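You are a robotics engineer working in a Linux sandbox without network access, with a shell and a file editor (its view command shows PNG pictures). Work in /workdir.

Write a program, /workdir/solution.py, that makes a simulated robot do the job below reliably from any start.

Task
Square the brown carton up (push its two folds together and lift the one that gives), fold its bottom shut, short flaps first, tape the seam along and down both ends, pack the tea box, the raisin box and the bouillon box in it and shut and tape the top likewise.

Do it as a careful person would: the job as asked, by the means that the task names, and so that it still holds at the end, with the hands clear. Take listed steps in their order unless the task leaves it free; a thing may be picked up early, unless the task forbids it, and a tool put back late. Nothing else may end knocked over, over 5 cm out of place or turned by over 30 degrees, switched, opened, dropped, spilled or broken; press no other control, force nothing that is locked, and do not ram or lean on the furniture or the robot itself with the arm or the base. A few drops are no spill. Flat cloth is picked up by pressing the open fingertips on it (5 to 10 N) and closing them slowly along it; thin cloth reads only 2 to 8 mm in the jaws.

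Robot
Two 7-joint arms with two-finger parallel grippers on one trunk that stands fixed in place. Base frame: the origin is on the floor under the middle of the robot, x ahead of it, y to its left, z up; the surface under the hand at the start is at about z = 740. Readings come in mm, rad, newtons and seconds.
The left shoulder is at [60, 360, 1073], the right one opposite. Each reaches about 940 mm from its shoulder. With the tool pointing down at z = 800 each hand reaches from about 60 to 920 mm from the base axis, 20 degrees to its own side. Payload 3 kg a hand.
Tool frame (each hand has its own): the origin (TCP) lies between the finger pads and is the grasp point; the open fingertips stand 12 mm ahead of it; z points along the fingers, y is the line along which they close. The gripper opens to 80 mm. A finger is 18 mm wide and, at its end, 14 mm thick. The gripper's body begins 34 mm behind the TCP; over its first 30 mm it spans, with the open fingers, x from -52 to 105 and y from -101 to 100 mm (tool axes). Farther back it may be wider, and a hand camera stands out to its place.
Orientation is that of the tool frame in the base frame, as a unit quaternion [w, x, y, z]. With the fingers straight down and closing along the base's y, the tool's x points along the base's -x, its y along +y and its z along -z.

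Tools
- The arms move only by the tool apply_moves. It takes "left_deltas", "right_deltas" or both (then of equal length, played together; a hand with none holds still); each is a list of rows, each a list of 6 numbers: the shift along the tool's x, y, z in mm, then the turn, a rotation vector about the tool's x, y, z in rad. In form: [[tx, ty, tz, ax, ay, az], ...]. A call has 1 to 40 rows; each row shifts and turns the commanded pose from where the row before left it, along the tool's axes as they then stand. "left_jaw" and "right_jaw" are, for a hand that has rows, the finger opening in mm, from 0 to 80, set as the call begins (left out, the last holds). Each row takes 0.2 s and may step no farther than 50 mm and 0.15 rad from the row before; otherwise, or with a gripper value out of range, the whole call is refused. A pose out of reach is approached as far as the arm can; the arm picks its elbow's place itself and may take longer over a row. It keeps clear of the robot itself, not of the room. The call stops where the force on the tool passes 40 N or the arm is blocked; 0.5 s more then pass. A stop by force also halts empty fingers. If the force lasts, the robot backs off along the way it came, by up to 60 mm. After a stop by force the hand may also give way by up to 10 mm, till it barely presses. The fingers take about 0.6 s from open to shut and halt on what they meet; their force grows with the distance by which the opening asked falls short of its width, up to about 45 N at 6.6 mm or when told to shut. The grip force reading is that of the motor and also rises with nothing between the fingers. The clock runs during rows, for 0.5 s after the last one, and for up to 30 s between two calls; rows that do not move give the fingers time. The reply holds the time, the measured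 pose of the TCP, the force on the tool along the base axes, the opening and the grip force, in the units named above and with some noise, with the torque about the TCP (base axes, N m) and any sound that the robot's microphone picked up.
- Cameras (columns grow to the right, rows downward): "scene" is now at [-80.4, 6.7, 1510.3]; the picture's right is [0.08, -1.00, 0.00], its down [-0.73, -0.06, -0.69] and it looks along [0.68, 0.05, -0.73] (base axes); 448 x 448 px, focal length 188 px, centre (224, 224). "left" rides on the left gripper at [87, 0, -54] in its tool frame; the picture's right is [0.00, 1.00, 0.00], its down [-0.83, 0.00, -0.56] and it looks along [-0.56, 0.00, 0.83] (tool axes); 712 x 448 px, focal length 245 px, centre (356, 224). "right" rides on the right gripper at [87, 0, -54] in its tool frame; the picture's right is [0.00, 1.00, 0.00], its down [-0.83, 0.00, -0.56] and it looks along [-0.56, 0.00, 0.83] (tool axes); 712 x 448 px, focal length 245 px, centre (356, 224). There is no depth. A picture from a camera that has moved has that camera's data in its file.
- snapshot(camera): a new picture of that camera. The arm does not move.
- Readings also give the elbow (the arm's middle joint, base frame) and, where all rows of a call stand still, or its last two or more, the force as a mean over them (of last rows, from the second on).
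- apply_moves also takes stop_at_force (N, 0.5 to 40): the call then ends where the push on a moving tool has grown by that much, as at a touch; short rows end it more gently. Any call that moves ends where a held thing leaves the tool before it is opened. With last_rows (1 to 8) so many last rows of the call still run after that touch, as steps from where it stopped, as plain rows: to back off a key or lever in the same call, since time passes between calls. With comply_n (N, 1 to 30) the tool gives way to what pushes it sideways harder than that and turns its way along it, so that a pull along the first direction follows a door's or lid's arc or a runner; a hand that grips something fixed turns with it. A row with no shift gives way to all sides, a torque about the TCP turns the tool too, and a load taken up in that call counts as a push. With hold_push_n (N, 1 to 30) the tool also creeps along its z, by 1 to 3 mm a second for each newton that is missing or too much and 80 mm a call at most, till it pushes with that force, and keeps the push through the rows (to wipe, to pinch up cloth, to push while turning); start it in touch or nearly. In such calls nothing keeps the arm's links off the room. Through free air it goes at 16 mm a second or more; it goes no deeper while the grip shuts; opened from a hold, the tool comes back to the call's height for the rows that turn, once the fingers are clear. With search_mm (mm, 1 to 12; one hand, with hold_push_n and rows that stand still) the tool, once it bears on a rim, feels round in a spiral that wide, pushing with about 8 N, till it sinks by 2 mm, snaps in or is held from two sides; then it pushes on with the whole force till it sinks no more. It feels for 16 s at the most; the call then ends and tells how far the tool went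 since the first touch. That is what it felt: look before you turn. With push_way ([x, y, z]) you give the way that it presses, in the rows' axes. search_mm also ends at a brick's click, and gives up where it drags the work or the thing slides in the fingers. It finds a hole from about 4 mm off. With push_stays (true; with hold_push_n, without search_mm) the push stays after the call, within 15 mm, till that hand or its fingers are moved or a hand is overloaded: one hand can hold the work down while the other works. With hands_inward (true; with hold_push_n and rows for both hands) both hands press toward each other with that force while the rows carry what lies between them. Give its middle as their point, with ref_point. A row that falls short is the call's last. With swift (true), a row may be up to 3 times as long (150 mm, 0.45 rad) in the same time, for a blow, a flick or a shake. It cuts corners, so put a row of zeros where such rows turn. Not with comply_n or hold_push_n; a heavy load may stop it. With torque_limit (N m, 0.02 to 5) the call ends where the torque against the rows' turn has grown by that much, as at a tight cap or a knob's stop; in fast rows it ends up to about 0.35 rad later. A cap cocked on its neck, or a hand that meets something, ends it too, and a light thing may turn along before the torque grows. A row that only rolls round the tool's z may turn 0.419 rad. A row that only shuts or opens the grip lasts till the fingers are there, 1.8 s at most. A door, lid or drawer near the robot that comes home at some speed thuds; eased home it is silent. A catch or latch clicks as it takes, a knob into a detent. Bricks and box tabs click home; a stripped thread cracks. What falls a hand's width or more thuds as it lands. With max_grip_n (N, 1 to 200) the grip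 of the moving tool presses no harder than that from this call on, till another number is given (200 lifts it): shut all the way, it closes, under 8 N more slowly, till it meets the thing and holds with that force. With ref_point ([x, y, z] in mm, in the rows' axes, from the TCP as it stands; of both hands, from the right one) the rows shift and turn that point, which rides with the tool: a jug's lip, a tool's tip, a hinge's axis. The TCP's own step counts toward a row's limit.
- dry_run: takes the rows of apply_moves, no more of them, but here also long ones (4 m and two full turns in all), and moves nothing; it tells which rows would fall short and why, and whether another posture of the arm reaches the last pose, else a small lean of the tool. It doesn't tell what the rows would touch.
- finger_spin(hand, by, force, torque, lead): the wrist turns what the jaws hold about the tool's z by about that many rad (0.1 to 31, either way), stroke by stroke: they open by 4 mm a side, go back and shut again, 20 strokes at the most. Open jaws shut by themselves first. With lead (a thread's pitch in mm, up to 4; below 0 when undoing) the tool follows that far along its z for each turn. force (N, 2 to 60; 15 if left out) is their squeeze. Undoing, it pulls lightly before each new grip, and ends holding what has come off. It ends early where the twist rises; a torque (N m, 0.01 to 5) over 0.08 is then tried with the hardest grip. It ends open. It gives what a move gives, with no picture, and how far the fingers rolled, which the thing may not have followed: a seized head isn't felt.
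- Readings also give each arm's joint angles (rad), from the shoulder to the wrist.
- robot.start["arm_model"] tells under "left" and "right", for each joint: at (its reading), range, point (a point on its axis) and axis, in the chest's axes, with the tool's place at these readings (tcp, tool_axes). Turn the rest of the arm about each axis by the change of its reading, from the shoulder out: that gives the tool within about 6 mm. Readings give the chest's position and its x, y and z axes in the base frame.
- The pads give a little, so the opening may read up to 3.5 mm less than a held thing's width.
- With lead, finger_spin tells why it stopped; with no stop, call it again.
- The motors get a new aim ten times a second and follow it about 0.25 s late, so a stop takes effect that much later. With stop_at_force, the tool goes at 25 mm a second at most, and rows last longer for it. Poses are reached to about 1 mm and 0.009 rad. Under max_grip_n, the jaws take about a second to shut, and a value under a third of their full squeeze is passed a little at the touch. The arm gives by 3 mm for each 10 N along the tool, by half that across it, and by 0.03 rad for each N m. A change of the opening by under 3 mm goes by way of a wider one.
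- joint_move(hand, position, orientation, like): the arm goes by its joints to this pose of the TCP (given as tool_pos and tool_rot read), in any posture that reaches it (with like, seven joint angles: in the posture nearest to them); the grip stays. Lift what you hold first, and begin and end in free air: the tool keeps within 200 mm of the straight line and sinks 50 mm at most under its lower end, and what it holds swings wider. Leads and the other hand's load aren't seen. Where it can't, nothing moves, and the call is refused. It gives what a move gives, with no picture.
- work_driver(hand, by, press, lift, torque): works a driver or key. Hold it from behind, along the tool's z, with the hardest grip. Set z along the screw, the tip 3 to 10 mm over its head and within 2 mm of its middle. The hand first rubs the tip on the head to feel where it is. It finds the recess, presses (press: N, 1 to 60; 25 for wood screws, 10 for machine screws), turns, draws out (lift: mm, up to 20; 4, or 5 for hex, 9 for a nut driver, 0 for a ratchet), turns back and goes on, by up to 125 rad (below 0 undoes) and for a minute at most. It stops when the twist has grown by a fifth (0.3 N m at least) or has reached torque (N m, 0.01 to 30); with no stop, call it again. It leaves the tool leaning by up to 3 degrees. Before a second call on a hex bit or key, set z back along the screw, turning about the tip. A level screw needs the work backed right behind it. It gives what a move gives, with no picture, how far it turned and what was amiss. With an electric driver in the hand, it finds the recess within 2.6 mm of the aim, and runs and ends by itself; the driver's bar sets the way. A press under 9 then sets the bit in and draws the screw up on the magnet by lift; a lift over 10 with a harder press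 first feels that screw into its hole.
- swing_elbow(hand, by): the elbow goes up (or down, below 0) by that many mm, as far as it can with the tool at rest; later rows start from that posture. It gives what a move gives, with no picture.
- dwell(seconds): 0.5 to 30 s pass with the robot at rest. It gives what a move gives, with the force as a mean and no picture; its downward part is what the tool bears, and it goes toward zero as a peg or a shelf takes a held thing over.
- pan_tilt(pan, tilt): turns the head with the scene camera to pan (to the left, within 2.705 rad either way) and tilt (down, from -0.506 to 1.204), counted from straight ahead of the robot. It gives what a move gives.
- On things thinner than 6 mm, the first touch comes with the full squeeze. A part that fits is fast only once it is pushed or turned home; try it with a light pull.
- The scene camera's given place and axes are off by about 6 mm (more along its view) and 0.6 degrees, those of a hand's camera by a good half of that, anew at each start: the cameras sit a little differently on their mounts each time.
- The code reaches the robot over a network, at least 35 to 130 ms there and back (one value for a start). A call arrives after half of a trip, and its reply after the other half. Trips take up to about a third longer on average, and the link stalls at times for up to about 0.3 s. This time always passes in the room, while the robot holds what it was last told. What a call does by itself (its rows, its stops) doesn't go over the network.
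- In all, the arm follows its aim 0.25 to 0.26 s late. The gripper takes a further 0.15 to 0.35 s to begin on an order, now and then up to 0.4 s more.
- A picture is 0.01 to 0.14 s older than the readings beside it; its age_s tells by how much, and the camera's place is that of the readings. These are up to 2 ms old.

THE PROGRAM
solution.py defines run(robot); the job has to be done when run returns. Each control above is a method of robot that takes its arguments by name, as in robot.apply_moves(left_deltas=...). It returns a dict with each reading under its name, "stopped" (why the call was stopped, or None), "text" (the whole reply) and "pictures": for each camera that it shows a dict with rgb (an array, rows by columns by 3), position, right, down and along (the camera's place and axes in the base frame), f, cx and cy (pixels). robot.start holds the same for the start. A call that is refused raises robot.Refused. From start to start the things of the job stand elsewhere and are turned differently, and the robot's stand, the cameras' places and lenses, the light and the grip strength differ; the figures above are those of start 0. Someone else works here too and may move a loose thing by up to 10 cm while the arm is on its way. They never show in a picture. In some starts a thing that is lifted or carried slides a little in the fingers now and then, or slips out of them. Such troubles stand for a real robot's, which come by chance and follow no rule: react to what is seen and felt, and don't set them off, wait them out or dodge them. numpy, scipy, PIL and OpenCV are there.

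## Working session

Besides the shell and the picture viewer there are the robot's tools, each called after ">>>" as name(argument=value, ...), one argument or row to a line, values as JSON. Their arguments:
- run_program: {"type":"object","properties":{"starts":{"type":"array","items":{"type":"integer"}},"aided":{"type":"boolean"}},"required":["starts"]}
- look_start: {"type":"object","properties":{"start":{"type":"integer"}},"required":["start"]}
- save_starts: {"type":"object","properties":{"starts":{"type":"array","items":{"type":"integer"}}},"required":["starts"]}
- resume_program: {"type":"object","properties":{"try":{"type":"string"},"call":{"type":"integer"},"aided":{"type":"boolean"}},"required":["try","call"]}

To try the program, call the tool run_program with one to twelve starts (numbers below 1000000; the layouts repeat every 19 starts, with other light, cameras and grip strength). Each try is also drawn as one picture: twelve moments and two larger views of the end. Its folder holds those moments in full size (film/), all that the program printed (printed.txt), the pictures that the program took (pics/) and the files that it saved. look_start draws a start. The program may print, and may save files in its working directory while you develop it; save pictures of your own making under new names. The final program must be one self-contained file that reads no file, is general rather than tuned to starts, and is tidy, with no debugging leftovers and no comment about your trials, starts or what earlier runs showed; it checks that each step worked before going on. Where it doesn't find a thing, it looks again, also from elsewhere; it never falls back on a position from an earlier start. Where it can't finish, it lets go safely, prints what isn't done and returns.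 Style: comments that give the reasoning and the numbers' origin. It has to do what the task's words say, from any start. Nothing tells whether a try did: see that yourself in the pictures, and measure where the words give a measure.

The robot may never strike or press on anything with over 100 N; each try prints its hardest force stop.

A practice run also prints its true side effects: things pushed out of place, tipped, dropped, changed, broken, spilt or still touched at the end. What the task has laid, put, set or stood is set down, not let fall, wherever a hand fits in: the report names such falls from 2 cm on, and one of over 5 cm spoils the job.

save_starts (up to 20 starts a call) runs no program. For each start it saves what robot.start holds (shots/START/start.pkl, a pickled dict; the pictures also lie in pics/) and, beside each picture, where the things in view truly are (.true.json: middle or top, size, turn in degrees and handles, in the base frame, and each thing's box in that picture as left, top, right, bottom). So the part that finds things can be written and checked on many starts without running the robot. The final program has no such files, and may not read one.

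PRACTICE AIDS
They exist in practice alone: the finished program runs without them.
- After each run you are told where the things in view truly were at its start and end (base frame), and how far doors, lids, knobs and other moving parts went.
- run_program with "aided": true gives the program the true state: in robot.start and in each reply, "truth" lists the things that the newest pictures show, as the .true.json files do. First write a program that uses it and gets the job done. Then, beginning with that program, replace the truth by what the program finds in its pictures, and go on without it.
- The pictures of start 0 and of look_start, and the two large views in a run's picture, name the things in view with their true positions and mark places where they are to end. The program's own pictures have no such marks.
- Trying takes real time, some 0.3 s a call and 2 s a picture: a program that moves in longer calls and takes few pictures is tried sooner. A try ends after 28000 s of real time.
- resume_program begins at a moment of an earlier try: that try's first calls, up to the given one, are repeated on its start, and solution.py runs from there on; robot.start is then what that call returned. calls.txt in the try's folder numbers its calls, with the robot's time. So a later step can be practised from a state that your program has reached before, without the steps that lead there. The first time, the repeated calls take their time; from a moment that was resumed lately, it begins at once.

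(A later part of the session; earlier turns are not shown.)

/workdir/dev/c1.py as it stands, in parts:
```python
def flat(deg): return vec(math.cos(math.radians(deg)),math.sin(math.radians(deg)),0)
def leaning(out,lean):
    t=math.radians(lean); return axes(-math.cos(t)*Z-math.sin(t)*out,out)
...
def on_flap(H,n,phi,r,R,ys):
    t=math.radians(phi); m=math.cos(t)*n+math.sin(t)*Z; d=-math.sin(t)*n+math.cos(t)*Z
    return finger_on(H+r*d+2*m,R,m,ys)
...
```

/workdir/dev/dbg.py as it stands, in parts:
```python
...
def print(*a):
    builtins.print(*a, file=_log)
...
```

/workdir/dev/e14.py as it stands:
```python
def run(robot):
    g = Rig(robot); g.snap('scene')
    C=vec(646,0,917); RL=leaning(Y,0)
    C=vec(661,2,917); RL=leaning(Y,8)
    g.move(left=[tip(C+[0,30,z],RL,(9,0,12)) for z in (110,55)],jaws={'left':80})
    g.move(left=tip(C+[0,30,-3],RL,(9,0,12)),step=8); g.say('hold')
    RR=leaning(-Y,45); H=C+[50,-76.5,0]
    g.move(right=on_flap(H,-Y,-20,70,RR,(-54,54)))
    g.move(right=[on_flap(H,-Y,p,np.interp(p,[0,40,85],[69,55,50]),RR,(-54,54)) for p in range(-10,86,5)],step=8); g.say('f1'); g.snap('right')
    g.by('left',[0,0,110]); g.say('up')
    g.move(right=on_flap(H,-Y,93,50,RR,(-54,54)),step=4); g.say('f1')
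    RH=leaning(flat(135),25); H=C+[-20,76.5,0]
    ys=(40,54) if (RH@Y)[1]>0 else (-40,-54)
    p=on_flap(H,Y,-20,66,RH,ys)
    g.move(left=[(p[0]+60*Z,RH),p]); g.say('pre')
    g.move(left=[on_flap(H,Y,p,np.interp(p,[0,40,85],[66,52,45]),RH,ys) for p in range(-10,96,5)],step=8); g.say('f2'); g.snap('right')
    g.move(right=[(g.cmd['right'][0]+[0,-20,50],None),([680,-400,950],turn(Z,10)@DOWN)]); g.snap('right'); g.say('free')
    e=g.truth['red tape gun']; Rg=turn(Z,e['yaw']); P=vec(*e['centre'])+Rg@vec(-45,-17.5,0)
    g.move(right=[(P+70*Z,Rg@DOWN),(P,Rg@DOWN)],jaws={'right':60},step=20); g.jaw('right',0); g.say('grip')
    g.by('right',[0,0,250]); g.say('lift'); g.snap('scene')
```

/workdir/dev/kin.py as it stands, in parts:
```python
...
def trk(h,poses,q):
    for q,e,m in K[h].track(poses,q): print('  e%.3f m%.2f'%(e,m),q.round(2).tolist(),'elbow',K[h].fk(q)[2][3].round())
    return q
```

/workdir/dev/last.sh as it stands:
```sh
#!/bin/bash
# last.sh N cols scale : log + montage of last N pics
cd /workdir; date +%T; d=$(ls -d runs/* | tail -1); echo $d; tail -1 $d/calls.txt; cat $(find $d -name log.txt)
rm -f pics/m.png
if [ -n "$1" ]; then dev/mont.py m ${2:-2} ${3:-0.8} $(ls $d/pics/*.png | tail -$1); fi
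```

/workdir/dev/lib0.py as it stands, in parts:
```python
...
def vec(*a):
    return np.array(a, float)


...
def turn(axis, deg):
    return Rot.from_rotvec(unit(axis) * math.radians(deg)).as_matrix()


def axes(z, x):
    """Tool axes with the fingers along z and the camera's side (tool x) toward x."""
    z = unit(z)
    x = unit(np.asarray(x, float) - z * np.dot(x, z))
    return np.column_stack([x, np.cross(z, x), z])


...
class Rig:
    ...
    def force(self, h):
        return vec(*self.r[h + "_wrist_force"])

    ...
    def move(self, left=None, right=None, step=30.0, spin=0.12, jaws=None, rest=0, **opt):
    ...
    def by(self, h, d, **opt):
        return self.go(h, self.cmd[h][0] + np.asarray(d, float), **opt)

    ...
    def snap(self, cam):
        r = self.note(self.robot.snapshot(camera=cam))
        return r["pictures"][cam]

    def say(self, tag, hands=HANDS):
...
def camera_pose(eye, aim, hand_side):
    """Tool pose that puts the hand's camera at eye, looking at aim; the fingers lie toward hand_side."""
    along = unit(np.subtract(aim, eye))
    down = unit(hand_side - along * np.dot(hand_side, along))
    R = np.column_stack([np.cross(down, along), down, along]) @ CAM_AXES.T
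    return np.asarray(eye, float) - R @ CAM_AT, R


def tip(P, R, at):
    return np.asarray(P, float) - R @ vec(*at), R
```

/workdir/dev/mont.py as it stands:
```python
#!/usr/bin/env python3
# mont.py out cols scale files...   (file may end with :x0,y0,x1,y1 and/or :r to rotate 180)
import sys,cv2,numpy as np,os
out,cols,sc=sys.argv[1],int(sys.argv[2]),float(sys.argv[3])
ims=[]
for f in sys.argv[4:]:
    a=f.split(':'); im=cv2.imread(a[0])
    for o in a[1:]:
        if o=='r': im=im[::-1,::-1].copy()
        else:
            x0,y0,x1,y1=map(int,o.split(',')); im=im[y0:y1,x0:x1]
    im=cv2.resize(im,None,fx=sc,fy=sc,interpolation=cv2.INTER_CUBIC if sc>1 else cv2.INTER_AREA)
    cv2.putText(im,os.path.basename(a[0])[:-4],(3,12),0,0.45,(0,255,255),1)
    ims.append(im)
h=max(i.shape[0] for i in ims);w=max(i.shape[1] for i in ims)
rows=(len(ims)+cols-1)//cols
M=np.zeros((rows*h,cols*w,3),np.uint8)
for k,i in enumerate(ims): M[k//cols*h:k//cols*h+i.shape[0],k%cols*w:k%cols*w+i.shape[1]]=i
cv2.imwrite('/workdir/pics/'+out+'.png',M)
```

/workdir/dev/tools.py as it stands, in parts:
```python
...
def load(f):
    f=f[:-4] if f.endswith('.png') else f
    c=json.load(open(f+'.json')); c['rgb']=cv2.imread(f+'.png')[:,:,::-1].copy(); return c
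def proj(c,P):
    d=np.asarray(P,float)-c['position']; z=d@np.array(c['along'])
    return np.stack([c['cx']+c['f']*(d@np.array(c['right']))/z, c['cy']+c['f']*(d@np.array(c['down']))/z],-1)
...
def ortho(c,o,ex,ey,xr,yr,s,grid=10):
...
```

>>> resume_program(
  try="023_start13",
  call=69,
  aided=true,
)

```text
start 13: the program crashed; ended at 151 s after 10 calls; force stops 1, the hardest at 45 N; side effects: carton back bottom is still touched; carton front bottom is still touched; picture: runs/025_start13/film.png
truly, at the start (base frame, mm): brown carton middle [720.0, -45.0, 742.0], turned -90.0 degrees; tea box middle [642.0, 246.0, 760.0], turned -97.0 degrees; brown carton inside top [675.0, -45.0, 818.0], turned -90.0 degrees; raisin box middle [784.0, 206.0, 755.0], turned -105.0 degrees; bouillon box middle [813.0, 333.0, 756.0], turned -7.0 degrees; brown carton back bottom flap middle [631.0, -195.0, 751.0], turned to 0.0 degrees (shut 90.0, open 0.0); brown carton back wall middle [720.0, -195.0, 751.0], turned to 178.0 degrees (shut 90.0, open 0.0); brown carton front bottom flap middle [631.0, -45.0, 742.0], turned to 0.0 degrees (shut 90.0, open 0.0); brown carton left bottom flap middle [635.0, -15.0, 748.0], turned to 0.0 degrees (shut 90.0, open 0.0); brown carton left wall middle [720.0, -15.0, 748.0], turned to 2.0 degrees (shut 90.0, open 0.0); brown carton back top flap middle [809.0, -195.0, 751.0], turned to 0.0 degrees (shut 90.0, open 0.0); brown carton front top flap middle [809.0, -45.0, 742.0], turned to 0.0 degrees (shut 90.0, open 0.0); brown carton left top flap middle [805.0, -15.0, 748.0], turned to 0.0 degrees (shut 90.0, open 0.0); red tape gun middle [754.0, -466.0, 769.0], turned 10.0 degrees
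truly, at the end (base frame, mm): brown carton middle [686.0, -119.0, 866.0], turned 17.0 degrees; tea box middle [642.0, 246.0, 760.0], turned -97.0 degrees; brown carton inside top [664.0, -46.0, 911.0], turned 17.0 degrees; raisin box middle [784.0, 206.0, 755.0], turned -105.0 degrees; bouillon box middle [813.0, 333.0, 756.0], turned -7.0 degrees; brown carton right bottom flap middle [733.0, -24.0, 913.0], turned to 89.5 degrees (shut 90.0, open 0.0); brown carton back bottom flap middle [649.0, 28.0, 955.0], turned to 2.5 degrees (shut 90.0, open 0.0); brown carton front bottom flap middle [675.0, -83.0, 918.0], turned to 88.3 degrees (shut 90.0, open 0.0); brown carton left bottom flap middle [602.0, -66.0, 913.0], turned to 89.7 degrees (shut 90.0, open 0.0); brown carton right wall middle [770.0, -14.0, 866.0], turned to 87.4 degrees (shut 90.0, open 0.0); brown carton back wall middle [649.0, 30.0, 866.0], turned to 92.6 degrees (shut 90.0, open 0.0); brown carton left wall middle [565.0, -75.0, 866.0], turned to 87.4 degrees (shut 90.0, open 0.0); brown carton right top flap middle [770.0, -15.0, 781.0], turned to 0.0 degrees (shut 90.0, open 0.0); brown carton front top flap middle [686.0, -117.0, 778.0], turned to 3.9 degrees (shut 90.0, open 0.0); brown carton back top flap middle [648.0, 30.0, 778.0], turned to -1.0 degrees (shut 90.0, open 0.0); brown carton left top flap middle [565.0, -75.0, 781.0], turned to 0.0 degrees (shut 90.0, open 0.0)
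truly, parts that move: brown carton back bottom flap turns from 90 (shut) to 0 (open) degrees: 0 at the start, -1.3 to 2.5 on the way, 2.5 at the end; brown carton back wall turns from 90 (shut) to 0 (open) degrees: 178 at the start, 92.6 to 178 on the way, 92.6 at the end; brown carton front bottom flap turns from 90 (shut) to 0 (open) degrees: 0 at the start, -1.4 to 88.5 on the way, 88.3 at the end; brown carton left bottom flap turns from 90 (shut) to 0 (open) degrees: 0 at the start, 0 to 92.5 on the way, 89.7 at the end; brown carton left wall turns from 90 (shut) to 0 (open) degrees: 2 at the start, 2 to 87.4 on the way, 87.4 at the end; brown carton back top flap turns from 90 (shut) to 0 (open) degrees: 0 at the start, -1 to 0.8 on the way, -1 at the end; brown carton front top flap turns from 90 (shut) to 0 (open) degrees: 0 at the start, 0 to 3.9 on the way, 3.9 at the end; brown carton left top flap turns from 90 (shut) to 0 (open) degrees: 0 at the start, 0 to 0 on the way, 0 at the end
Traceback (most recent call last):
  File "solution.py", line 269, in run
    g.move(left=[on_flap(H,Y,p,np.interp(p,[0,40,85],[66,52,45]),RH,ys) for p in range(-10,96,5)],step=8); g.say('f2'); g.snap('right')
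    ~~~~~~^^^^^^^^^^^^^^^^^^^^^^^^^^^^^^^^^^^^^^^^^^^^^^^^^^^^^^^^^^^^^^^^^^^^^^^^^^^^^^^^^^^^^^^^^^^^^^^
  File "solution.py", line 102, in move
    raise RuntimeError("abort")
RuntimeError: abort
```

```bash
cd /workdir; dev/last.sh 4 2 0.8
```

```text
16:31:14
runs/025_start13
79 150.6 s apply_moves
[134#3] hold: L(660,28,926)e(-1,3,-1)F(-2,-1,4)w80 R(647,-200,1060)F(0,-1,0)w80 | bouillon[813,333,756]y-7 carton[661,-74,866]y0t90 Bb=-1 Bt=1 Fb=-1 Ft=1 Lb=92 Lt=0 LW=87 Rb=92 Rt=0 raisin[784,206,755]y-105 tea[642,246,760]y-97 
[141#5] f1: L(660,27,926)F(1,-3,3)w80 R(709,-33,944)e(-2,1,6)F(2,2,7)w80 | Bt=0 Fb=78 
[143#7] up: L(658,27,1035)e(-3,3,-2)F(-1,0,0)w80 R(709,-34,943)e(-2,0,5)F(2,1,6)w80 | carton[661,-75,866]y0t90 Ft=2 Lb=89 Rb=88 
[144#8] f1: L(657,27,1035)e(-4,2,-2)F(0,0,0)w80 R(709,-33,936)e(-2,0,5)F(2,-1,6)w80 | Fb=86 Lb=90 Rb=89 
[146#9] pre: L(603,86,984)e(-1,2,-2)F(-1,0,0)w80 R(708,-32,935)e(-3,0,4)F(-1,0,5)w80 | Bt=1 Fb=88 Rb=90 
    >> stopped in row 20 (left hand): the force on the tool passed its limit at 45 N (the readings are from after the stop); the commanded pose is now the measured one
[151#10] ABORT: L(607,8,968)F(1,1,4)w80 R(709,-33,935)e(-2,0,4)F(0,-1,2)w80 STOP stopped in row 20 (left hand): the force on the tool passed its limit at 45 N (the readings are from after the stop); the commande | carton[686,-120,866]y17t90 Bb=2 Bt=-1 Ft=4 
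```

```bash
cd /workdir/dev; python3 - <<'E'
s=open('e14.py').read()
a=s.index("    C=vec"); b=s.index("    g.move(right=[(g.cmd['right'][0]+[0,-20,50]")
s=s[:a]+'''    C=vec(661,2,917)
    g.by('right',[0,0,-8],step=4); g.say('press')
    RH=leaning(Y,45); H=C+[30,76.5,0]; ys=(-54,54)
    p=on_flap(H,Y,-20,69,RH,ys)
    g.move(left=[(p[0]+40*Z,RH),p]); g.say('pre')
    g.move(left=[on_flap(H,Y,p,np.interp(p,[0,40,85],[69,55,50]),RH,ys) for p in range(-10,96,5)],step=8,rest=4); g.say('f2')
    g.move(left=[on_flap(H,Y,p,50,RH,ys) for p in range(90,0,-10)]+[([620,250,1000],None)],right=[on_flap(C+[50,-76.5,0],-Y,p,50,leaning(-Y,45),ys) for p in range(90,0,-10)]); g.say('rel')
'''+s[b:]
open('e15.py','w').write(s)
E
cat lib0.py dbg.py c1.py e15.py > ../solution.py
```

```text
(no output)
```

>>> resume_program(
  try="025_start13",
  call=77,
  aided=true,
)

```text
start 13: the program ran to its end; ended at 168 s after 11 calls; force stops 0; side effects: tape gun is still touched; picture: runs/026_start13/film.png
truly, at the start (base frame, mm): brown carton middle [720.0, -45.0, 742.0], turned -90.0 degrees; tea box middle [642.0, 246.0, 760.0], turned -97.0 degrees; brown carton inside top [675.0, -45.0, 818.0], turned -90.0 degrees; raisin box middle [784.0, 206.0, 755.0], turned -105.0 degrees; bouillon box middle [813.0, 333.0, 756.0], turned -7.0 degrees; brown carton back bottom flap middle [631.0, -195.0, 751.0], turned to 0.0 degrees (shut 90.0, open 0.0); brown carton back wall middle [720.0, -195.0, 751.0], turned to 178.0 degrees (shut 90.0, open 0.0); brown carton front bottom flap middle [631.0, -45.0, 742.0], turned to 0.0 degrees (shut 90.0, open 0.0); brown carton left bottom flap middle [635.0, -15.0, 748.0], turned to 0.0 degrees (shut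 90.0, open 0.0); brown carton left wall middle [720.0, -15.0, 748.0], turned to 2.0 degrees (shut 90.0, open 0.0); brown carton back top flap middle [809.0, -195.0, 751.0], turned to 0.0 degrees (shut 90.0, open 0.0); brown carton front top flap middle [809.0, -45.0, 742.0], turned to 0.0 degrees (shut 90.0, open 0.0); brown carton left top flap middle [805.0, -15.0, 748.0], turned to 0.0 degrees (shut 90.0, open 0.0); red tape gun middle [754.0, -466.0, 769.0], turned 10.0 degrees
truly, at the end (base frame, mm): brown carton middle [661.0, -75.0, 866.0], turned 0.0 degrees; tea box middle [642.0, 246.0, 760.0], turned -97.0 degrees; brown carton inside top [661.0, 2.0, 911.0], turned 0.0 degrees; raisin box middle [784.0, 206.0, 755.0], turned -105.0 degrees; bouillon box middle [813.0, 333.0, 756.0], turned -7.0 degrees; red tape gun middle [755.0, -466.0, 1017.0], turned 10.0 degrees; brown carton back bottom flap middle [667.0, 51.0, 943.0], turned to 46.5 degrees (shut 90.0, open 0.0); brown carton back wall middle [667.0, 79.0, 866.0], turned to 92.5 degrees (shut 90.0, open 0.0); brown carton left bottom flap middle [596.0, 0.0, 914.0], turned to 88.7 degrees (shut 90.0, open 0.0); brown carton right bottom flap middle [733.0, 4.0, 914.0], turned to 88.6 degrees (shut 90.0, open 0.0); brown carton back top flap middle [667.0, 78.0, 778.0], turned to 0.8 degrees (shut 90.0, open 0.0); brown carton left wall middle [557.0, 2.0, 866.0], turned to 87.5 degrees (shut 90.0, open 0.0); brown carton front bottom flap middle [661.0, -45.0, 940.0], turned to 52.6 degrees (shut 90.0, open 0.0); brown carton right wall middle [771.0, 2.0, 866.0], turned to 87.5 degrees (shut 90.0, open 0.0); brown carton left top flap middle [557.0, 2.0, 782.0], turned to 0.0 degrees (shut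 90.0, open 0.0); brown carton right top flap middle [771.0, 2.0, 782.0], turned to 0.0 degrees (shut 90.0, open 0.0)
truly, parts that move: brown carton back bottom flap turns from 90 (shut) to 0 (open) degrees: 0 at the start, -1.3 to 90.3 on the way, 46.5 at the end; brown carton back wall turns from 90 (shut) to 0 (open) degrees: 178 at the start, 92.5 to 178 on the way, 92.5 at the end; brown carton front bottom flap turns from 90 (shut) to 0 (open) degrees: 0 at the start, -1.4 to 90.3 on the way, 52.6 at the end; brown carton left bottom flap turns from 90 (shut) to 0 (open) degrees: 0 at the start, 0 to 92.5 on the way, 88.7 at the end; brown carton left wall turns from 90 (shut) to 0 (open) degrees: 2 at the start, 2 to 87.5 on the way, 87.5 at the end; brown carton back top flap turns from 90 (shut) to 0 (open) degrees: 0 at the start, 0 to 1.2 on the way, 0.8 at the end; brown carton front top flap turns from 90 (shut) to 0 (open) degrees: 0 at the start, 0 to 2.1 on the way, 1.7 at the end; brown carton left top flap turns from 90 (shut) to 0 (open) degrees: 0 at the start, 0 to 0 on the way, 0 at the end
```

```bash
cd /workdir; dev/last.sh 2 2 0.8
```

```text
16:32:33
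runs/026_start13
88 167.6 s snapshot
[145#2] press: L(657,27,1035)F(-1,0,0)w80 R(709,-32,933)e(0,0,4)F(-4,-1,16)w80 | bouillon[813,333,756]y-7 carton[661,-75,866]y0t90 Bb=-1 Bt=0 Fb=90 Ft=2 Lb=90 Lt=0 LW=87 Rb=90 Rt=0 raisin[784,206,755]y-105 tea[642,246,760]y-97 
[147#3] pre: L(692,120,988)F(1,0,0)w80 R(709,-32,933)e(0,1,4)F(-3,1,15)w80 | Bt=1 
[153#4] f2: L(694,36,933)e(2,-1,3)F(2,-2,5)w80 R(709,-31,933)e(0,1,4)F(-2,1,14)w80 | carton[661,-74,866]y0t90 Bb=90 Ft=1 LW=88 
[157#5] rel: L(621,251,1002)F(-1,0,0)w80 R(710,-83,972)e(-1,-2,-4)F(0,0,-1)w80 | carton[661,-75,866]y0t90 Bb=46 Fb=53 Ft=2 Lb=89 Rb=89 
[161#7] free: L(622,251,1002)F(1,0,0)w80 R(678,-398,947)e(-2,2,-3)F(0,1,0)w80 | gun[754,-466,769]y10 
[165#9] grip: L(622,251,1002)F(0,1,-1)w80 R(710,-491,764)e(-3,0,-5)F(-1,0,0)w22 | 
[168#10] lift: L(622,250,1002)F(0,0,0)w80 R(711,-491,1013)e(-2,0,-6)F(1,0,-5)w22 | gun[755,-466,1017]y10t1 
```

```bash
cd /workdir/dev; cat >> c1.py <<'E'
def gp(x,z,lam=40,y=2): return tip([x,y,z],turn(Y,-lam)@axes(Y,Z),(-187,-33,0))
def hold_pose(x,y,z,yaw,lean=45): return tip([x,y,z],leaning(flat(90+yaw),lean),(9,0,12))
E
cat > k.py <<'E'
from kin import *
exec(open('c1.py').read())
for lam in (0,40,90): print(lam,gp(700,931,lam)[0]-[700,2,931], gp(700,931,lam)[1][:,0])
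q=[0.035, 0.061, -0.003, 2.147, 0.0, 0.932, 0.033]
trk('right',[gp(750,1000,40,-100),gp(785,880,40),gp(785,880,0),gp(785,880,-20),gp(785,880,-40),gp(785,931,40),gp(545,931,40),gp(545,880,80),gp(545,880,110)],q)
q=[0.295, 0.183, 0.059, 1.885, -0.012, 1.073, 0.36]
trk('left',[hold_pose(620,2,980,40,35),hold_pose(620,2,920,13)],q)
E
python3 k.py
```

```text
0 [ 33.   0. 187.] [0. 0. 1.]
40 [-94.9   0.  164.5] [-0.6  0.   0.8]
90 [-187.    0.   33.] [-1.  0.  0.]
  e0.000 m0.95 [-0.05, 0.26, 0.16, 1.9, 1.6, 1.45, 0.28] elbow [ 220. -354. 1358.]
  e0.000 m1.14 [0.09, 0.59, 0.22, 1.71, 1.66, 1.28, 0.13] elbow [ 300. -321. 1291.]
  e0.000 m0.73 [0.14, 1.0, 0.17, 0.99, 1.53, 1.3, 1.16] elbow [ 365. -304. 1177.]
  e0.116 m0.35 [0.1, 1.37, 0.49, 0.45, 1.13, 1.24, 1.72] elbow [ 379. -291. 1066.]
  e0.267 m0.00 [-0.2, 1.64, 1.54, 0.75, 0.02, 0.96, 2.08] elbow [ 385. -342. 1049.]
  e0.177 m0.01 [-0.71, 1.32, 1.5, 1.79, 0.45, 0.53, 0.62] elbow [ 346. -499. 1146.]
  e0.000 m0.31 [-1.04, 1.42, 1.76, 2.57, 0.87, 0.04, 0.24] elbow [ 286. -587. 1137.]
  e0.069 m0.00 [-1.1, 1.73, 1.35, 2.77, 0.57, -0.16, -0.69] elbow [ 272. -599. 1006.]
  e0.171 m0.00 [-1.13, 1.73, 1.1, 2.67, 0.48, -0.05, -1.37] elbow [ 258. -605.  986.]
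  e0.000 m0.74 [0.18, 0.29, 0.43, 2.14, 0.4, 0.16, -0.7] elbow [ 215.  298. 1354.]
  e0.000 m0.72 [-0.36, 0.62, 0.96, 2.08, 0.64, 0.22, -1.58] elbow [ 292.  375. 1302.]
```

```bash
cd /workdir/dev; cat > e16.py <<'E'

def run(robot):
    g = Rig(robot); g.snap('scene')
    def m(tag): g.say(tag); print('     ',g.force('right'),g.r['right_moment'])
    g.move(left=hold_pose(620,2,990,45,30),right=gp(760,1040,40,-150)); g.say('pre')
    g.move(left=[hold_pose(620,2,945,45,30),hold_pose(620,2,928,15),hold_pose(620,2,914,15)],step=8,spin=0.08); g.say('hold')
    g.move(right=[gp(760,1000),gp(760,945)],rest=4); m('free'); g.snap('left')
    g.move(right=gp(760,928),step=2,rest=8); m('press')
    g.move(right=gp(730,928),step=5,rest=4); m('roll')
    g.move(right=gp(700,928),step=5,rest=4); m('roll'); g.snap('left')
    g.move(right=gp(700,970),step=5,rest=4); m('air'); g.snap('left')
    g.move(right=gp(700,1020),step=5,rest=4); m('air'); g.snap('left')
    print(list(g.truth))
E
cat lib0.py dbg.py c1.py e16.py > ../solution.py
```

```text
(no output)
```

>>> resume_program(
  try="026_start13",
  call=88,
  aided=true,
)

```text
start 13: the program ran to its end; ended at 195 s after 13 calls; force stops 0; side effects: carton back bottom is still touched; carton front bottom is still touched; tape gun is still touched; picture: runs/027_start13/film.png
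truly, at the start (base frame, mm): brown carton middle [720.0, -45.0, 742.0], turned -90.0 degrees; tea box middle [642.0, 246.0, 760.0], turned -97.0 degrees; brown carton inside top [675.0, -45.0, 818.0], turned -90.0 degrees; raisin box middle [784.0, 206.0, 755.0], turned -105.0 degrees; bouillon box middle [813.0, 333.0, 756.0], turned -7.0 degrees; brown carton back bottom flap middle [631.0, -195.0, 751.0], turned to 0.0 degrees (shut 90.0, open 0.0); brown carton back wall middle [720.0, -195.0, 751.0], turned to 178.0 degrees (shut 90.0, open 0.0); brown carton front bottom flap middle [631.0, -45.0, 742.0], turned to 0.0 degrees (shut 90.0, open 0.0); brown carton left bottom flap middle [635.0, -15.0, 748.0], turned to 0.0 degrees (shut 90.0, open 0.0); brown carton left wall middle [720.0, -15.0, 748.0], turned to 2.0 degrees (shut 90.0, open 0.0); brown carton back top flap middle [809.0, -195.0, 751.0], turned to 0.0 degrees (shut 90.0, open 0.0); brown carton front top flap middle [809.0, -45.0, 742.0], turned to 0.0 degrees (shut 90.0, open 0.0); brown carton left top flap middle [805.0, -15.0, 748.0], turned to 0.0 degrees (shut 90.0, open 0.0); red tape gun middle [754.0, -466.0, 769.0], turned 10.0 degrees
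truly, at the end (base frame, mm): tea box middle [642.0, 246.0, 760.0], turned -97.0 degrees; brown carton inside top [666.0, -3.0, 911.0], turned -2.0 degrees; bouillon box middle [813.0, 333.0, 756.0], turned -7.0 degrees; brown carton back bottom flap middle [674.0, 35.0, 917.0], turned to 90.3 degrees (shut 90.0, open 0.0); brown carton front bottom flap middle [664.0, -42.0, 917.0], turned to 90.3 degrees (shut 90.0, open 0.0); red tape gun middle [648.0, -5.0, 1161.0], turned 0.0 degrees; brown carton left wall middle [562.0, 2.0, 866.0], turned to 87.4 degrees (shut 90.0, open 0.0); brown carton back wall middle [675.0, 73.0, 866.0], turned to 92.6 degrees (shut 90.0, open 0.0); brown carton left top flap middle [562.0, 2.0, 781.0], turned to 0.0 degrees (shut 90.0, open 0.0)
truly, parts that move: brown carton back bottom flap turns from 90 (shut) to 0 (open) degrees: 0 at the start, -1.3 to 90.3 on the way, 90.3 at the end; brown carton back wall turns from 90 (shut) to 0 (open) degrees: 178 at the start, 92.5 to 178 on the way, 92.6 at the end; brown carton front bottom flap turns from 90 (shut) to 0 (open) degrees: 0 at the start, 0 to 90.3 on the way, 90.3 at the end; brown carton left bottom flap turns from 90 (shut) to 0 (open) degrees: 0 at the start, 0 to 90 on the way, 90 at the end; brown carton left wall turns from 90 (shut) to 0 (open) degrees: 2 at the start, 2 to 87.5 on the way, 87.4 at the end; brown carton back top flap turns from 90 (shut) to 0 (open) degrees: 0 at the start, 0 to 1.2 on the way, 0.4 at the end; brown carton front top flap turns from 90 (shut) to 0 (open) degrees: 0 at the start, 0 to 2.6 on the way, 2.5 at the end; brown carton left top flap turns from 90 (shut) to 0 (open) degrees: 0 at the start, 0 to 0 on the way, 0 at the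 end
```

```bash
cd /workdir; dev/last.sh 4 2 0.9
```

```text
16:35:41
runs/027_start13
101 194.9 s snapshot
[172#2] pre: L(622,1,1005)F(0,-1,1)w80 R(663,-154,1209)e(-2,-4,5)F(-1,0,-4)w22 | bouillon[813,333,756]y-7 carton[661,-75,866]y0t90 Bb=46 Bt=1 Fb=53 Ft=2 Lb=89 Lt=0 LW=88 Rb=89 raisin[784,206,755]y-105 gun[707,-159,1184]y0t90 tea[642,246,760]y-97 
[175#3] hold: L(621,4,933)e(1,0,4)F(-1,0,11)w80 R(662,-154,1209)e(-3,-4,5)F(0,0,-4)w22 | carton[662,-80,866]y-2t90 Bb=90 Bt=0 Fb=90 Ft=3 Lb=90 LW=87 Rb=90 
[178#4] free: L(621,5,933)e(1,1,4)F(-1,1,11)w80 R(662,0,1112)e(-3,-2,3)F(-1,-1,-4)w22 | Ft=2 gun[707,-6,1087]y0t90 
      [-0.7 -0.8 -4.2] [0.06, 0.27, -0.02]
[183#6] press: L(621,5,933)e(1,1,4)F(0,1,12)w80 R(665,0,1096)e(0,-2,4)F(0,0,-5)w22 | gun[710,-5,1071]y0t90 
      [-0.2  0.3 -4.7] [-0.01, 0.25, 0.01]
[185#7] roll: L(621,5,933)e(2,1,4)F(-1,1,11)w80 R(635,0,1096)e(0,-2,3)F(0,0,-3)w22 | gun[680,-5,1070]y0t90 
      [-0.5 -0.4 -2.9] [0.02, 0.16, -0.04]
[188#8] roll: L(621,5,933)e(2,1,4)F(0,0,12)w80 R(605,0,1096)e(0,-2,4)F(-1,0,-2)w22 | gun[650,-5,1071]y0t90 
      [-1.   0.4 -1.6] [0.0, 0.05, -0.02]
[191#10] air: L(621,5,933)e(2,1,4)F(-1,1,11)w80 R(605,0,1137)e(0,-2,2)F(1,0,-4)w22 | gun[649,-6,1111]y0t90 
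      [ 0.6  0.1 -4.1] [0.02, 0.24, 0.03]
[195#12] air: L(621,5,933)e(2,1,4)F(0,1,11)w80 R(604,0,1187)e(-1,-2,2)F(0,-1,-4)w22 | gun[648,-5,1161]y0t90 
      [-0.1 -0.9 -4.2] [0.01, 0.24, -0.01]
['brown carton', 'tea box', 'brown carton inside', 'raisin box', 'bouillon box', 'red tape gun', 'brown carton back bottom flap', 'brown carton back wall', 'brown carton left bottom flap', 'brown carton right bottom flap', 'brown carton back top flap', 'brown carton left wall', 'brown carton front bottom flap', 'brown carton right wall', 'brown carton left top flap', 'brown carton front top flap']
```

View /workdir/pics/m.png

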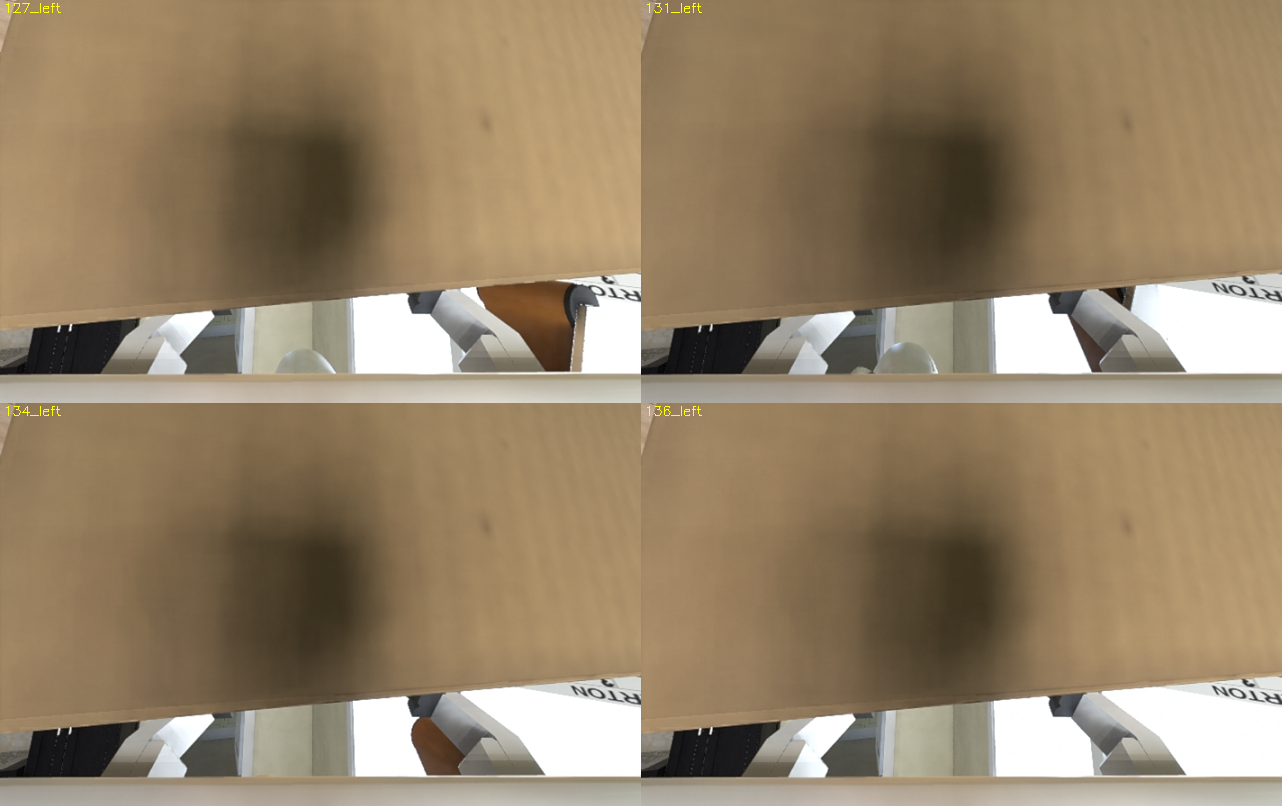

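```bash
cd /workdir/dev; cat > e17.py <<'E'

def run(robot):
    g = Rig(robot); g.snap('scene')
    def m(tag): g.say(tag); print('     ',g.force('right'),g.r['right_moment'])
    g.move(right=gp(760,920),step=3,rest=4); m('press')
    g.move(right=gp(730,920),step=5,rest=4); m('roll')
    g.move(right=gp(700,920),step=5,rest=4); m('roll')
    g.move(left=[hold_pose(620,30,990,15),camera_pose(vec(690,190,1060),vec(720,0,940),vec(-1,0,0))]); g.snap('left'); m('look')
    g.move(right=gp(680,970),step=5,rest=4); m('air'); g.snap('left')
E
cat lib0.py dbg.py c1.py e17.py > ../solution.py; sed -i 's/vec(-1,0,0))\])/vec(0,0,-1))])/' ../solution.py
cat > k.py <<'E'
from kin import *
exec(open('c1.py').read())
q=[0.295, 0.183, 0.059, 1.885, -0.012, 1.073, 0.36]
for hs in (vec(0,0,-1),vec(1,0,0),vec(0,0,1)):
  p=camera_pose(vec(690,190,1060),vec(720,0,940),hs); print(p)
  trk('left',[hold_pose(620,2,920,13),p],q)
E
python3 k.py
```

```text
(array([698.9, 133.4, 975.1]), array([[-0. , -1. ,  0.2],
       [ 0. , -0.2, -1. ],
       [ 1. ,  0. ,  0. ]]))
  e0.000 m0.90 [-0.11, 0.49, 0.69, 2.04, 1.0, 0.34, -1.81] elbow [ 270.  331. 1322.]
  e0.000 m1.00 [-0.37, 0.68, 0.5, 1.85, 1.55, 1.25, 0.65] elbow [ 311.  416. 1274.]
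(array([ 743.7,  116.3, 1013.4]), array([[-0.9,  0. , -0.4],
       [ 0.4,  0.5, -0.8],
       [ 0.2, -0.8, -0.5]]))
  e0.000 m0.90 [-0.11, 0.49, 0.69, 2.04, 1.0, 0.34, -1.81] elbow [ 270.  331. 1322.]
  e0.000 m0.71 [-0.07, 1.01, 0.34, 0.88, 0.69, 1.71, -0.13] elbow [ 370.  354. 1174.]
(array([ 705.8,   89.8, 1045.9]), array([[-0.1,  1. ,  0.1],
       [ 0.9,  0.2, -0.4],
       [-0.4,  0. , -0.9]]))
  e0.000 m0.90 [-0.11, 0.49, 0.69, 2.04, 1.0, 0.34, -1.81] elbow [ 270.  331. 1322.]
  e0.000 m1.02 [0.05, 0.41, 0.32, 1.67, 0.31, 0.9, -1.25] elbow [ 256.  324. 1332.]
```

```bash
cd /workdir/dev; sed -i 's/camera_pose(vec(690,190,1060),vec(720,0,940),vec(-1,0,0))/(vec(730,80,1000),leaning(Y,10))/' e17.py; cat lib0.py dbg.py c1.py e17.py > ../solution.py
```

```text
(no output)
```

>>> resume_program(
  try="027_start13",
  call=92,
  aided=true,
)

```text
start 13: the program ran to its end; ended at 194 s after 8 calls; force stops 0; side effects: tape gun is still touched; picture: runs/028_start13/film.png
truly, at the start (base frame, mm): brown carton middle [720.0, -45.0, 742.0], turned -90.0 degrees; tea box middle [642.0, 246.0, 760.0], turned -97.0 degrees; brown carton inside top [675.0, -45.0, 818.0], turned -90.0 degrees; raisin box middle [784.0, 206.0, 755.0], turned -105.0 degrees; bouillon box middle [813.0, 333.0, 756.0], turned -7.0 degrees; brown carton back bottom flap middle [631.0, -195.0, 751.0], turned to 0.0 degrees (shut 90.0, open 0.0); brown carton back wall middle [720.0, -195.0, 751.0], turned to 178.0 degrees (shut 90.0, open 0.0); brown carton front bottom flap middle [631.0, -45.0, 742.0], turned to 0.0 degrees (shut 90.0, open 0.0); brown carton left bottom flap middle [635.0, -15.0, 748.0], turned to 0.0 degrees (shut 90.0, open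 0.0); brown carton left wall middle [720.0, -15.0, 748.0], turned to 2.0 degrees (shut 90.0, open 0.0); brown carton back top flap middle [809.0, -195.0, 751.0], turned to 0.0 degrees (shut 90.0, open 0.0); brown carton front top flap middle [809.0, -45.0, 742.0], turned to 0.0 degrees (shut 90.0, open 0.0); brown carton left top flap middle [805.0, -15.0, 748.0], turned to 0.0 degrees (shut 90.0, open 0.0); red tape gun middle [754.0, -466.0, 769.0], turned 10.0 degrees
truly, at the end (base frame, mm): brown carton middle [662.0, -78.0, 866.0], turned -2.0 degrees; tea box middle [642.0, 246.0, 760.0], turned -97.0 degrees; brown carton inside top [666.0, -1.0, 911.0], turned -2.0 degrees; raisin box middle [784.0, 206.0, 755.0], turned -105.0 degrees; bouillon box middle [813.0, 333.0, 756.0], turned -7.0 degrees; red tape gun middle [632.0, -3.0, 1109.0], turned 0.0 degrees; brown carton back bottom flap middle [674.0, 37.0, 917.0], turned to 90.3 degrees (shut 90.0, open 0.0); brown carton right bottom flap middle [738.0, -3.0, 913.0], turned to 90.0 degrees (shut 90.0, open 0.0); brown carton back wall middle [676.0, 75.0, 866.0], turned to 92.6 degrees (shut 90.0, open 0.0); brown carton front bottom flap middle [664.0, -40.0, 917.0], turned to 90.3 degrees (shut 90.0, open 0.0); brown carton right wall middle [776.0, -6.0, 866.0], turned to 87.4 degrees (shut 90.0, open 0.0); brown carton left bottom flap middle [600.0, 0.0, 913.0], turned to 90.0 degrees (shut 90.0, open 0.0); brown carton back top flap middle [675.0, 74.0, 778.0], turned to 1.7 degrees (shut 90.0, open 0.0); brown carton left wall middle [562.0, 3.0, 866.0], turned to 87.4 degrees (shut 90.0, open 0.0); brown carton right top flap middle [776.0, -6.0, 782.0], turned to 0.0 degrees (shut 90.0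, open 0.0); brown carton left top flap middle [562.0, 3.0, 782.0], turned to 0.0 degrees (shut 90.0, open 0.0)
truly, parts that move: brown carton back bottom flap turns from 90 (shut) to 0 (open) degrees: 0 at the start, 0 to 90.3 on the way, 90.3 at the end; brown carton back wall turns from 90 (shut) to 0 (open) degrees: 178 at the start, 92.5 to 178 on the way, 92.6 at the end; brown carton front bottom flap turns from 90 (shut) to 0 (open) degrees: 0 at the start, 0 to 90.3 on the way, 90.3 at the end; brown carton left bottom flap turns from 90 (shut) to 0 (open) degrees: 0 at the start, 0 to 90 on the way, 90 at the end; brown carton left wall turns from 90 (shut) to 0 (open) degrees: 2 at the start, 2 to 87.5 on the way, 87.4 at the end; brown carton back top flap turns from 90 (shut) to 0 (open) degrees: 0 at the start, 0 to 1.7 on the way, 1.7 at the end; brown carton front top flap turns from 90 (shut) to 0 (open) degrees: 0 at the start, 0 to 2.6 on the way, 1.2 at the end; brown carton left top flap turns from 90 (shut) to 0 (open) degrees: 0 at the start, 0 to 0 on the way, 0 at the end
```

```bash
cd /workdir; dev/last.sh 2 2 0.9
```

```text
16:40:01
runs/028_start13
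100 193.6 s snapshot
    >> heard: rip
[182#2] press: L(621,4,933)F(0,0,11)w80 R(668,3,1092)e(3,1,7)a3F(-2,0,8)w22 heard=rip | bouillon[813,333,756]y-7 carton[662,-80,866]y-2t90 Bb=90 Bt=0 Fb=90 Ft=2 Lt=0 LW=87 Rt=0 raisin[784,206,755]y-105 gun[713,-3,1068]y0t90 tea[642,246,760]y-97 
      [-2.2 -0.3  8.2] [-0.02, -0.74, -0.03]
    >> heard: rip
[185#3] roll: L(621,4,933)F(0,0,11)w80 R(639,2,1089)e(4,0,4)a3F(0,0,6)w22 heard=rip | gun[685,-3,1067]y0t90 
      [0.  0.4 5.5] [-0.07, -1.0, 0.0]
    >> heard: rip
[187#4] roll: L(621,4,933)F(-1,0,11)w80 R(608,2,1089)e(3,0,4)a2F(1,0,5)w22 heard=rip | gun[654,-3,1067]y0t90 
      [ 1.2 -0.5  4.9] [-0.04, -0.82, -0.01]
[190#6] look: L(730,78,994)e(0,-2,-6)F(2,0,0)w80 R(608,2,1090)e(3,0,5)a2F(0,0,5)w22 | carton[662,-78,866]y-2t90 Bt=2 Ft=1 Lb=90 Rb=90 
      [-0.3 -0.2  5.4] [-0.06, -0.74, -0.04]
[194#7] air: L(730,78,993)e(0,-2,-7)F(0,0,0)w80 R(587,2,1135)F(0,-1,-4)w22 | gun[632,-3,1109]y0t90 
      [ 0.1 -1.  -4.1] [0.01, 0.26, 0.01]
```

View /workdir/pics/m.png

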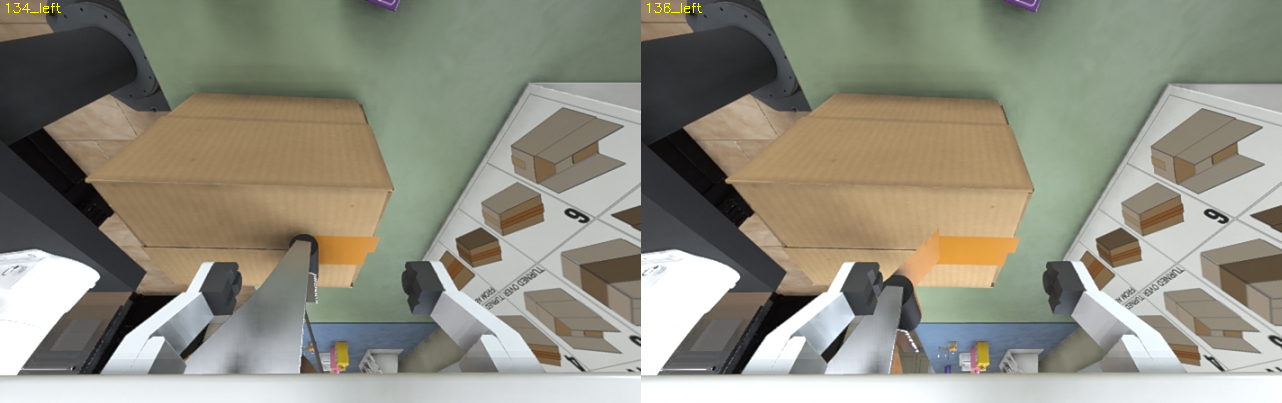

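```bash
cd /workdir; ls -t pics | head -30; ls runs/005_start6/pics | grep png
```

```text
m.png
m2.png
all_scene.png
000_left.png
000_right.png
000_scene.png
004_right.png
006_right.png
```

```bash
cd /workdir/dev; grep -l "tape gun" ../runs/00[2-4]*/printed.txt; ls ../runs/003_start0/pics ../runs/002_start1/pics ../runs/004_start13/pics| grep png | tr '\n' ' '; cat > k.py <<'E'
from tools import *
import glob,math
def gun(s):
    for f in glob.glob(f'../shots/{s}/pics/*.true.json'):
        for e in json.load(open(f))['things']:
            if 'gun' in e['name']: return e
best=[]
for d,s in (('002_start1',1),('003_start0',0),('004_start13',13),('005_start6',6)):
    e=gun(s); 
    for f in sorted(glob.glob(f'../runs/{d}/pics/*right.png')):
        c=load(f); t=math.radians(e['yaw']); ex=np.array([math.cos(t),math.sin(t),0]); P=np.array(e['centre'])+ex*110
        uv=proj(c,P); 
        if 40<uv[0]<670 and 40<uv[1]<330: best.append((np.linalg.norm(P-c['position']),f,e))
best.sort(key=lambda b:b[0]); print([(round(b[0]),b[1]) for b in best])
ims=[]
for _,f,e in best[:2]:
    c=load(f); t=math.radians(e['yaw']); ex=[math.cos(t),math.sin(t),0]; ey=[-ex[1],ex[0],0]
    print((np.array(c['position'])-e['centre'])@np.array([ex,ey,[0,0,1]]).T)
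    ims.append(ortho(c,[*e['centre'][:2],743],ex,ey,(-20,180),(-80,80),3,20))
cv2.imwrite('../pics/m.png',np.hstack(ims))
E
python3 k.py
```

```text
../runs/003_start0/printed.txt
../runs/004_start13/printed.txt
000_left.png 000_right.png 000_scene.png 000_left.png 000_right.png 000_scene.png 003_right.png 005_right.png 009_right.png 012_right.png 016_right.png 018_right.png 020_scene.png 000_left.png 000_right.png 000_scene.png 005_right.png 007_right.png 010_right.png 012_right.png 015_right.png 017_right.png 019_right.png 022_right.png Traceback (most recent call last):
  File "/workdir/dev/k.py", line 11, in <module>
    c=load(f); t=math.radians(e['yaw']); ex=np.array([math.cos(t),math.sin(t),0]); P=np.array(e['centre'])+ex*110
                              ~^^^^^^^
TypeError: 'NoneType' object is not subscriptable
```

View /workdir/pics/m.png

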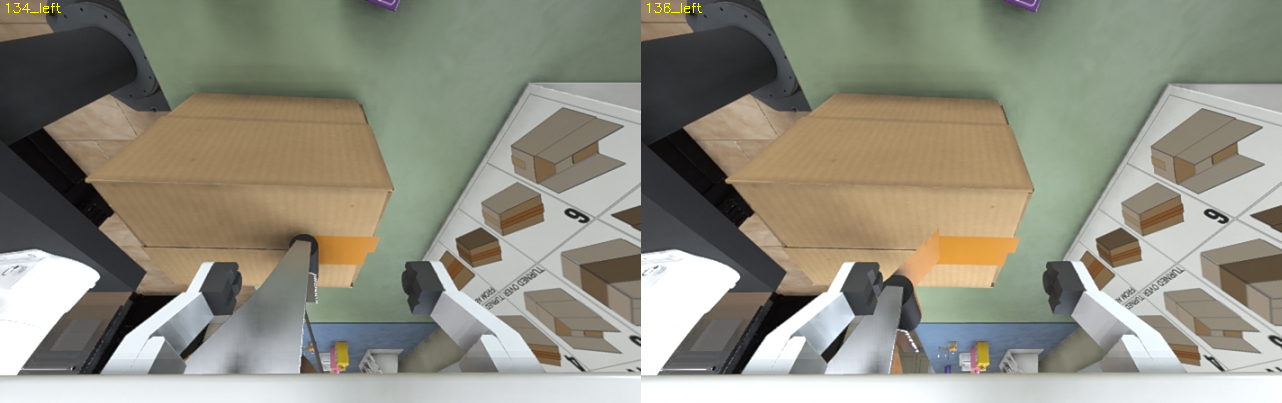

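```bash
cd /workdir/dev; cat > e18.py <<'E'

def run(robot):
    g = Rig(robot); g.snap('scene')
    def m(tag): g.say(tag,'right'); print('     ',g.force('right'),g.r['right_moment'])
    g.move(left=(vec(570,110,1015),leaning(Y,35)))
    g.move(right=[gp(690,921),gp(570,921)],step=8,rest=3); m('roll'); g.snap('left')
    g.move(right=[gp(560,926),gp(530,930)],step=5,rest=3); m('past'); g.snap('left')
    g.move(right=[gp(530,900)],step=5,rest=3); m('down'); g.snap('left')
    g.move(right=[gp(535,875)],step=5,rest=3); m('down'); g.snap('left')
    g.move(right=[gp(549,870)],step=3,rest=3); m('in'); g.snap('left')
    g.move(right=[gp(555,870,40)],step=3,rest=3); m('in'); g.snap('left')
    g.move(right=[gp(530,865,10)],step=3,rest=3); m('tilt'); g.snap('left')
    g.move(right=[gp(490,865,10)],step=6,rest=3); m('away'); g.snap('left')
E
cat lib0.py dbg.py c1.py e18.py > ../solution.py
cat > lastr.sh <<'E'
#!/bin/bash
# lastr.sh N cols scale [crop]: like last.sh, pictures turned upright
cd /workdir; dev/last.sh; d=$(ls -d runs/* | tail -1)
dev/mont.py m $2 $3 $(ls $d/pics/*.png | tail -$1 | sed "s/\$/:r${4:+:$4}/")
E
chmod +x lastr.sh
```

```text
(no output)
```

>>> resume_program(
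  try="028_start13",
  call=98,
  aided=true,
)

```text
start 13: the program ran to its end; ended at 227 s after 19 calls; force stops 0; side effects: none; picture: runs/029_start13/film.png
truly, at the start (base frame, mm): brown carton middle [720.0, -45.0, 742.0], turned -90.0 degrees; tea box middle [642.0, 246.0, 760.0], turned -97.0 degrees; brown carton inside top [675.0, -45.0, 818.0], turned -90.0 degrees; raisin box middle [784.0, 206.0, 755.0], turned -105.0 degrees; bouillon box middle [813.0, 333.0, 756.0], turned -7.0 degrees; brown carton back bottom flap middle [631.0, -195.0, 751.0], turned to 0.0 degrees (shut 90.0, open 0.0); brown carton back wall middle [720.0, -195.0, 751.0], turned to 178.0 degrees (shut 90.0, open 0.0); brown carton front bottom flap middle [631.0, -45.0, 742.0], turned to 0.0 degrees (shut 90.0, open 0.0); brown carton left bottom flap middle [635.0, -15.0, 748.0], turned to 0.0 degrees (shut 90.0, open 0.0); brown carton left wall middle [720.0, -15.0, 748.0], turned to 2.0 degrees (shut 90.0, open 0.0); brown carton back top flap middle [809.0, -195.0, 751.0], turned to 0.0 degrees (shut 90.0, open 0.0); brown carton front top flap middle [809.0, -45.0, 742.0], turned to 0.0 degrees (shut 90.0, open 0.0); brown carton left top flap middle [805.0, -15.0, 748.0], turned to 0.0 degrees (shut 90.0, open 0.0); red tape gun middle [754.0, -466.0, 769.0], turned 10.0 degrees
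truly, at the end (base frame, mm): tea box middle [642.0, 246.0, 760.0], turned -97.0 degrees; raisin box middle [784.0, 206.0, 755.0], turned -105.0 degrees; bouillon box middle [813.0, 333.0, 756.0], turned -7.0 degrees; brown carton back bottom flap middle [667.0, 51.0, 943.0], turned to 46.5 degrees (shut 90.0, open 0.0); brown carton left bottom flap middle [596.0, 0.0, 914.0], turned to 88.7 degrees (shut 90.0, open 0.0); brown carton back wall middle [667.0, 79.0, 866.0], turned to 92.5 degrees (shut 90.0, open 0.0); brown carton left wall middle [557.0, 2.0, 866.0], turned to 87.5 degrees (shut 90.0, open 0.0); brown carton front bottom flap middle [661.0, -45.0, 940.0], turned to 52.6 degrees (shut 90.0, open 0.0); brown carton right bottom flap middle [733.0, 4.0, 914.0], turned to 88.6 degrees (shut 90.0, open 0.0); brown carton left top flap middle [557.0, 2.0, 782.0], turned to 0.0 degrees (shut 90.0, open 0.0); brown carton back top flap middle [667.0, 78.0, 778.0], turned to 0.8 degrees (shut 90.0, open 0.0); brown carton right wall middle [771.0, 2.0, 866.0], turned to 87.5 degrees (shut 90.0, open 0.0); brown carton right top flap middle [771.0, 2.0, 782.0], turned to 0.0 degrees (shut 90.0, open 0.0)
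truly, parts that move: brown carton back bottom flap turns from 90 (shut) to 0 (open) degrees: 0 at the start, 0 to 46.5 on the way, 46.5 at the end; brown carton back wall turns from 90 (shut) to 0 (open) degrees: 178 at the start, 92.5 to 178 on the way, 92.5 at the end; brown carton front bottom flap turns from 90 (shut) to 0 (open) degrees: 0 at the start, 0 to 52.6 on the way, 52.6 at the end; brown carton left bottom flap turns from 90 (shut) to 0 (open) degrees: 0 at the start, 0 to 88.7 on the way, 88.7 at the end; brown carton left wall turns from 90 (shut) to 0 (open) degrees: 2 at the start, 2 to 87.5 on the way, 87.5 at the end; brown carton back top flap turns from 90 (shut) to 0 (open) degrees: 0 at the start, 0 to 0.8 on the way, 0.8 at the end; brown carton front top flap turns from 90 (shut) to 0 (open) degrees: 0 at the start, 0 to 1.7 on the way, 1.7 at the end; brown carton left top flap turns from 90 (shut) to 0 (open) degrees: 0 at the start, 0 to 0 on the way, 0 at the end
```

```bash
cd /workdir; dev/lastr.sh 8 4 1.4 240,30,480,330
```

```text
16:41:24
runs/029_start13
117 226.6 s snapshot
[205#4] roll: R(476,3,1084)F(0,-1,1)w0 | bouillon[813,333,756]y-7 carton[661,-75,866]y0t90 Bb=46 Bt=1 Fb=53 Ft=2 Lb=89 Lt=0 LW=88 Rb=89 Rt=0 raisin[784,206,755]y-105 tea[642,246,760]y-97 
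      [-0.5 -1.2  0.6] [0.01, 0.04, -0.01]
[208#6] past: R(437,3,1093)F(-1,0,0)w0 | 
      [-0.6  0.1  0. ] [0.05, -0.02, 0.0]
[211#8] down: R(436,5,1064)F(0,0,1)w0 | 
      [-0.2  0.5  0.7] [-0.02, -0.01, 0.0]
[213#10] down: R(441,4,1040)F(0,0,0)w0 | 
      [-0.2  0.1  0.2] [-0.03, 0.02, -0.01]
[216#12] in: R(455,4,1034)F(-1,1,0)w0 | 
      [-0.8  0.8  0.2] [-0.03, 0.0, 0.0]
[218#14] in: R(461,4,1034)F(0,-1,0)w0 | 
      [ 0.  -0.7  0.2] [-0.01, -0.04, 0.0]
[224#16] tilt: R(532,4,1054)e(2,2,0)F(1,0,0)w0 | 
      [ 0.7  0.1 -0.1] [-0.01, 0.0, -0.04]
[226#18] away: R(492,3,1054)F(0,0,0)w0 | 
      [-0.2  0.1  0.3] [-0.02, -0.01, -0.01]
```

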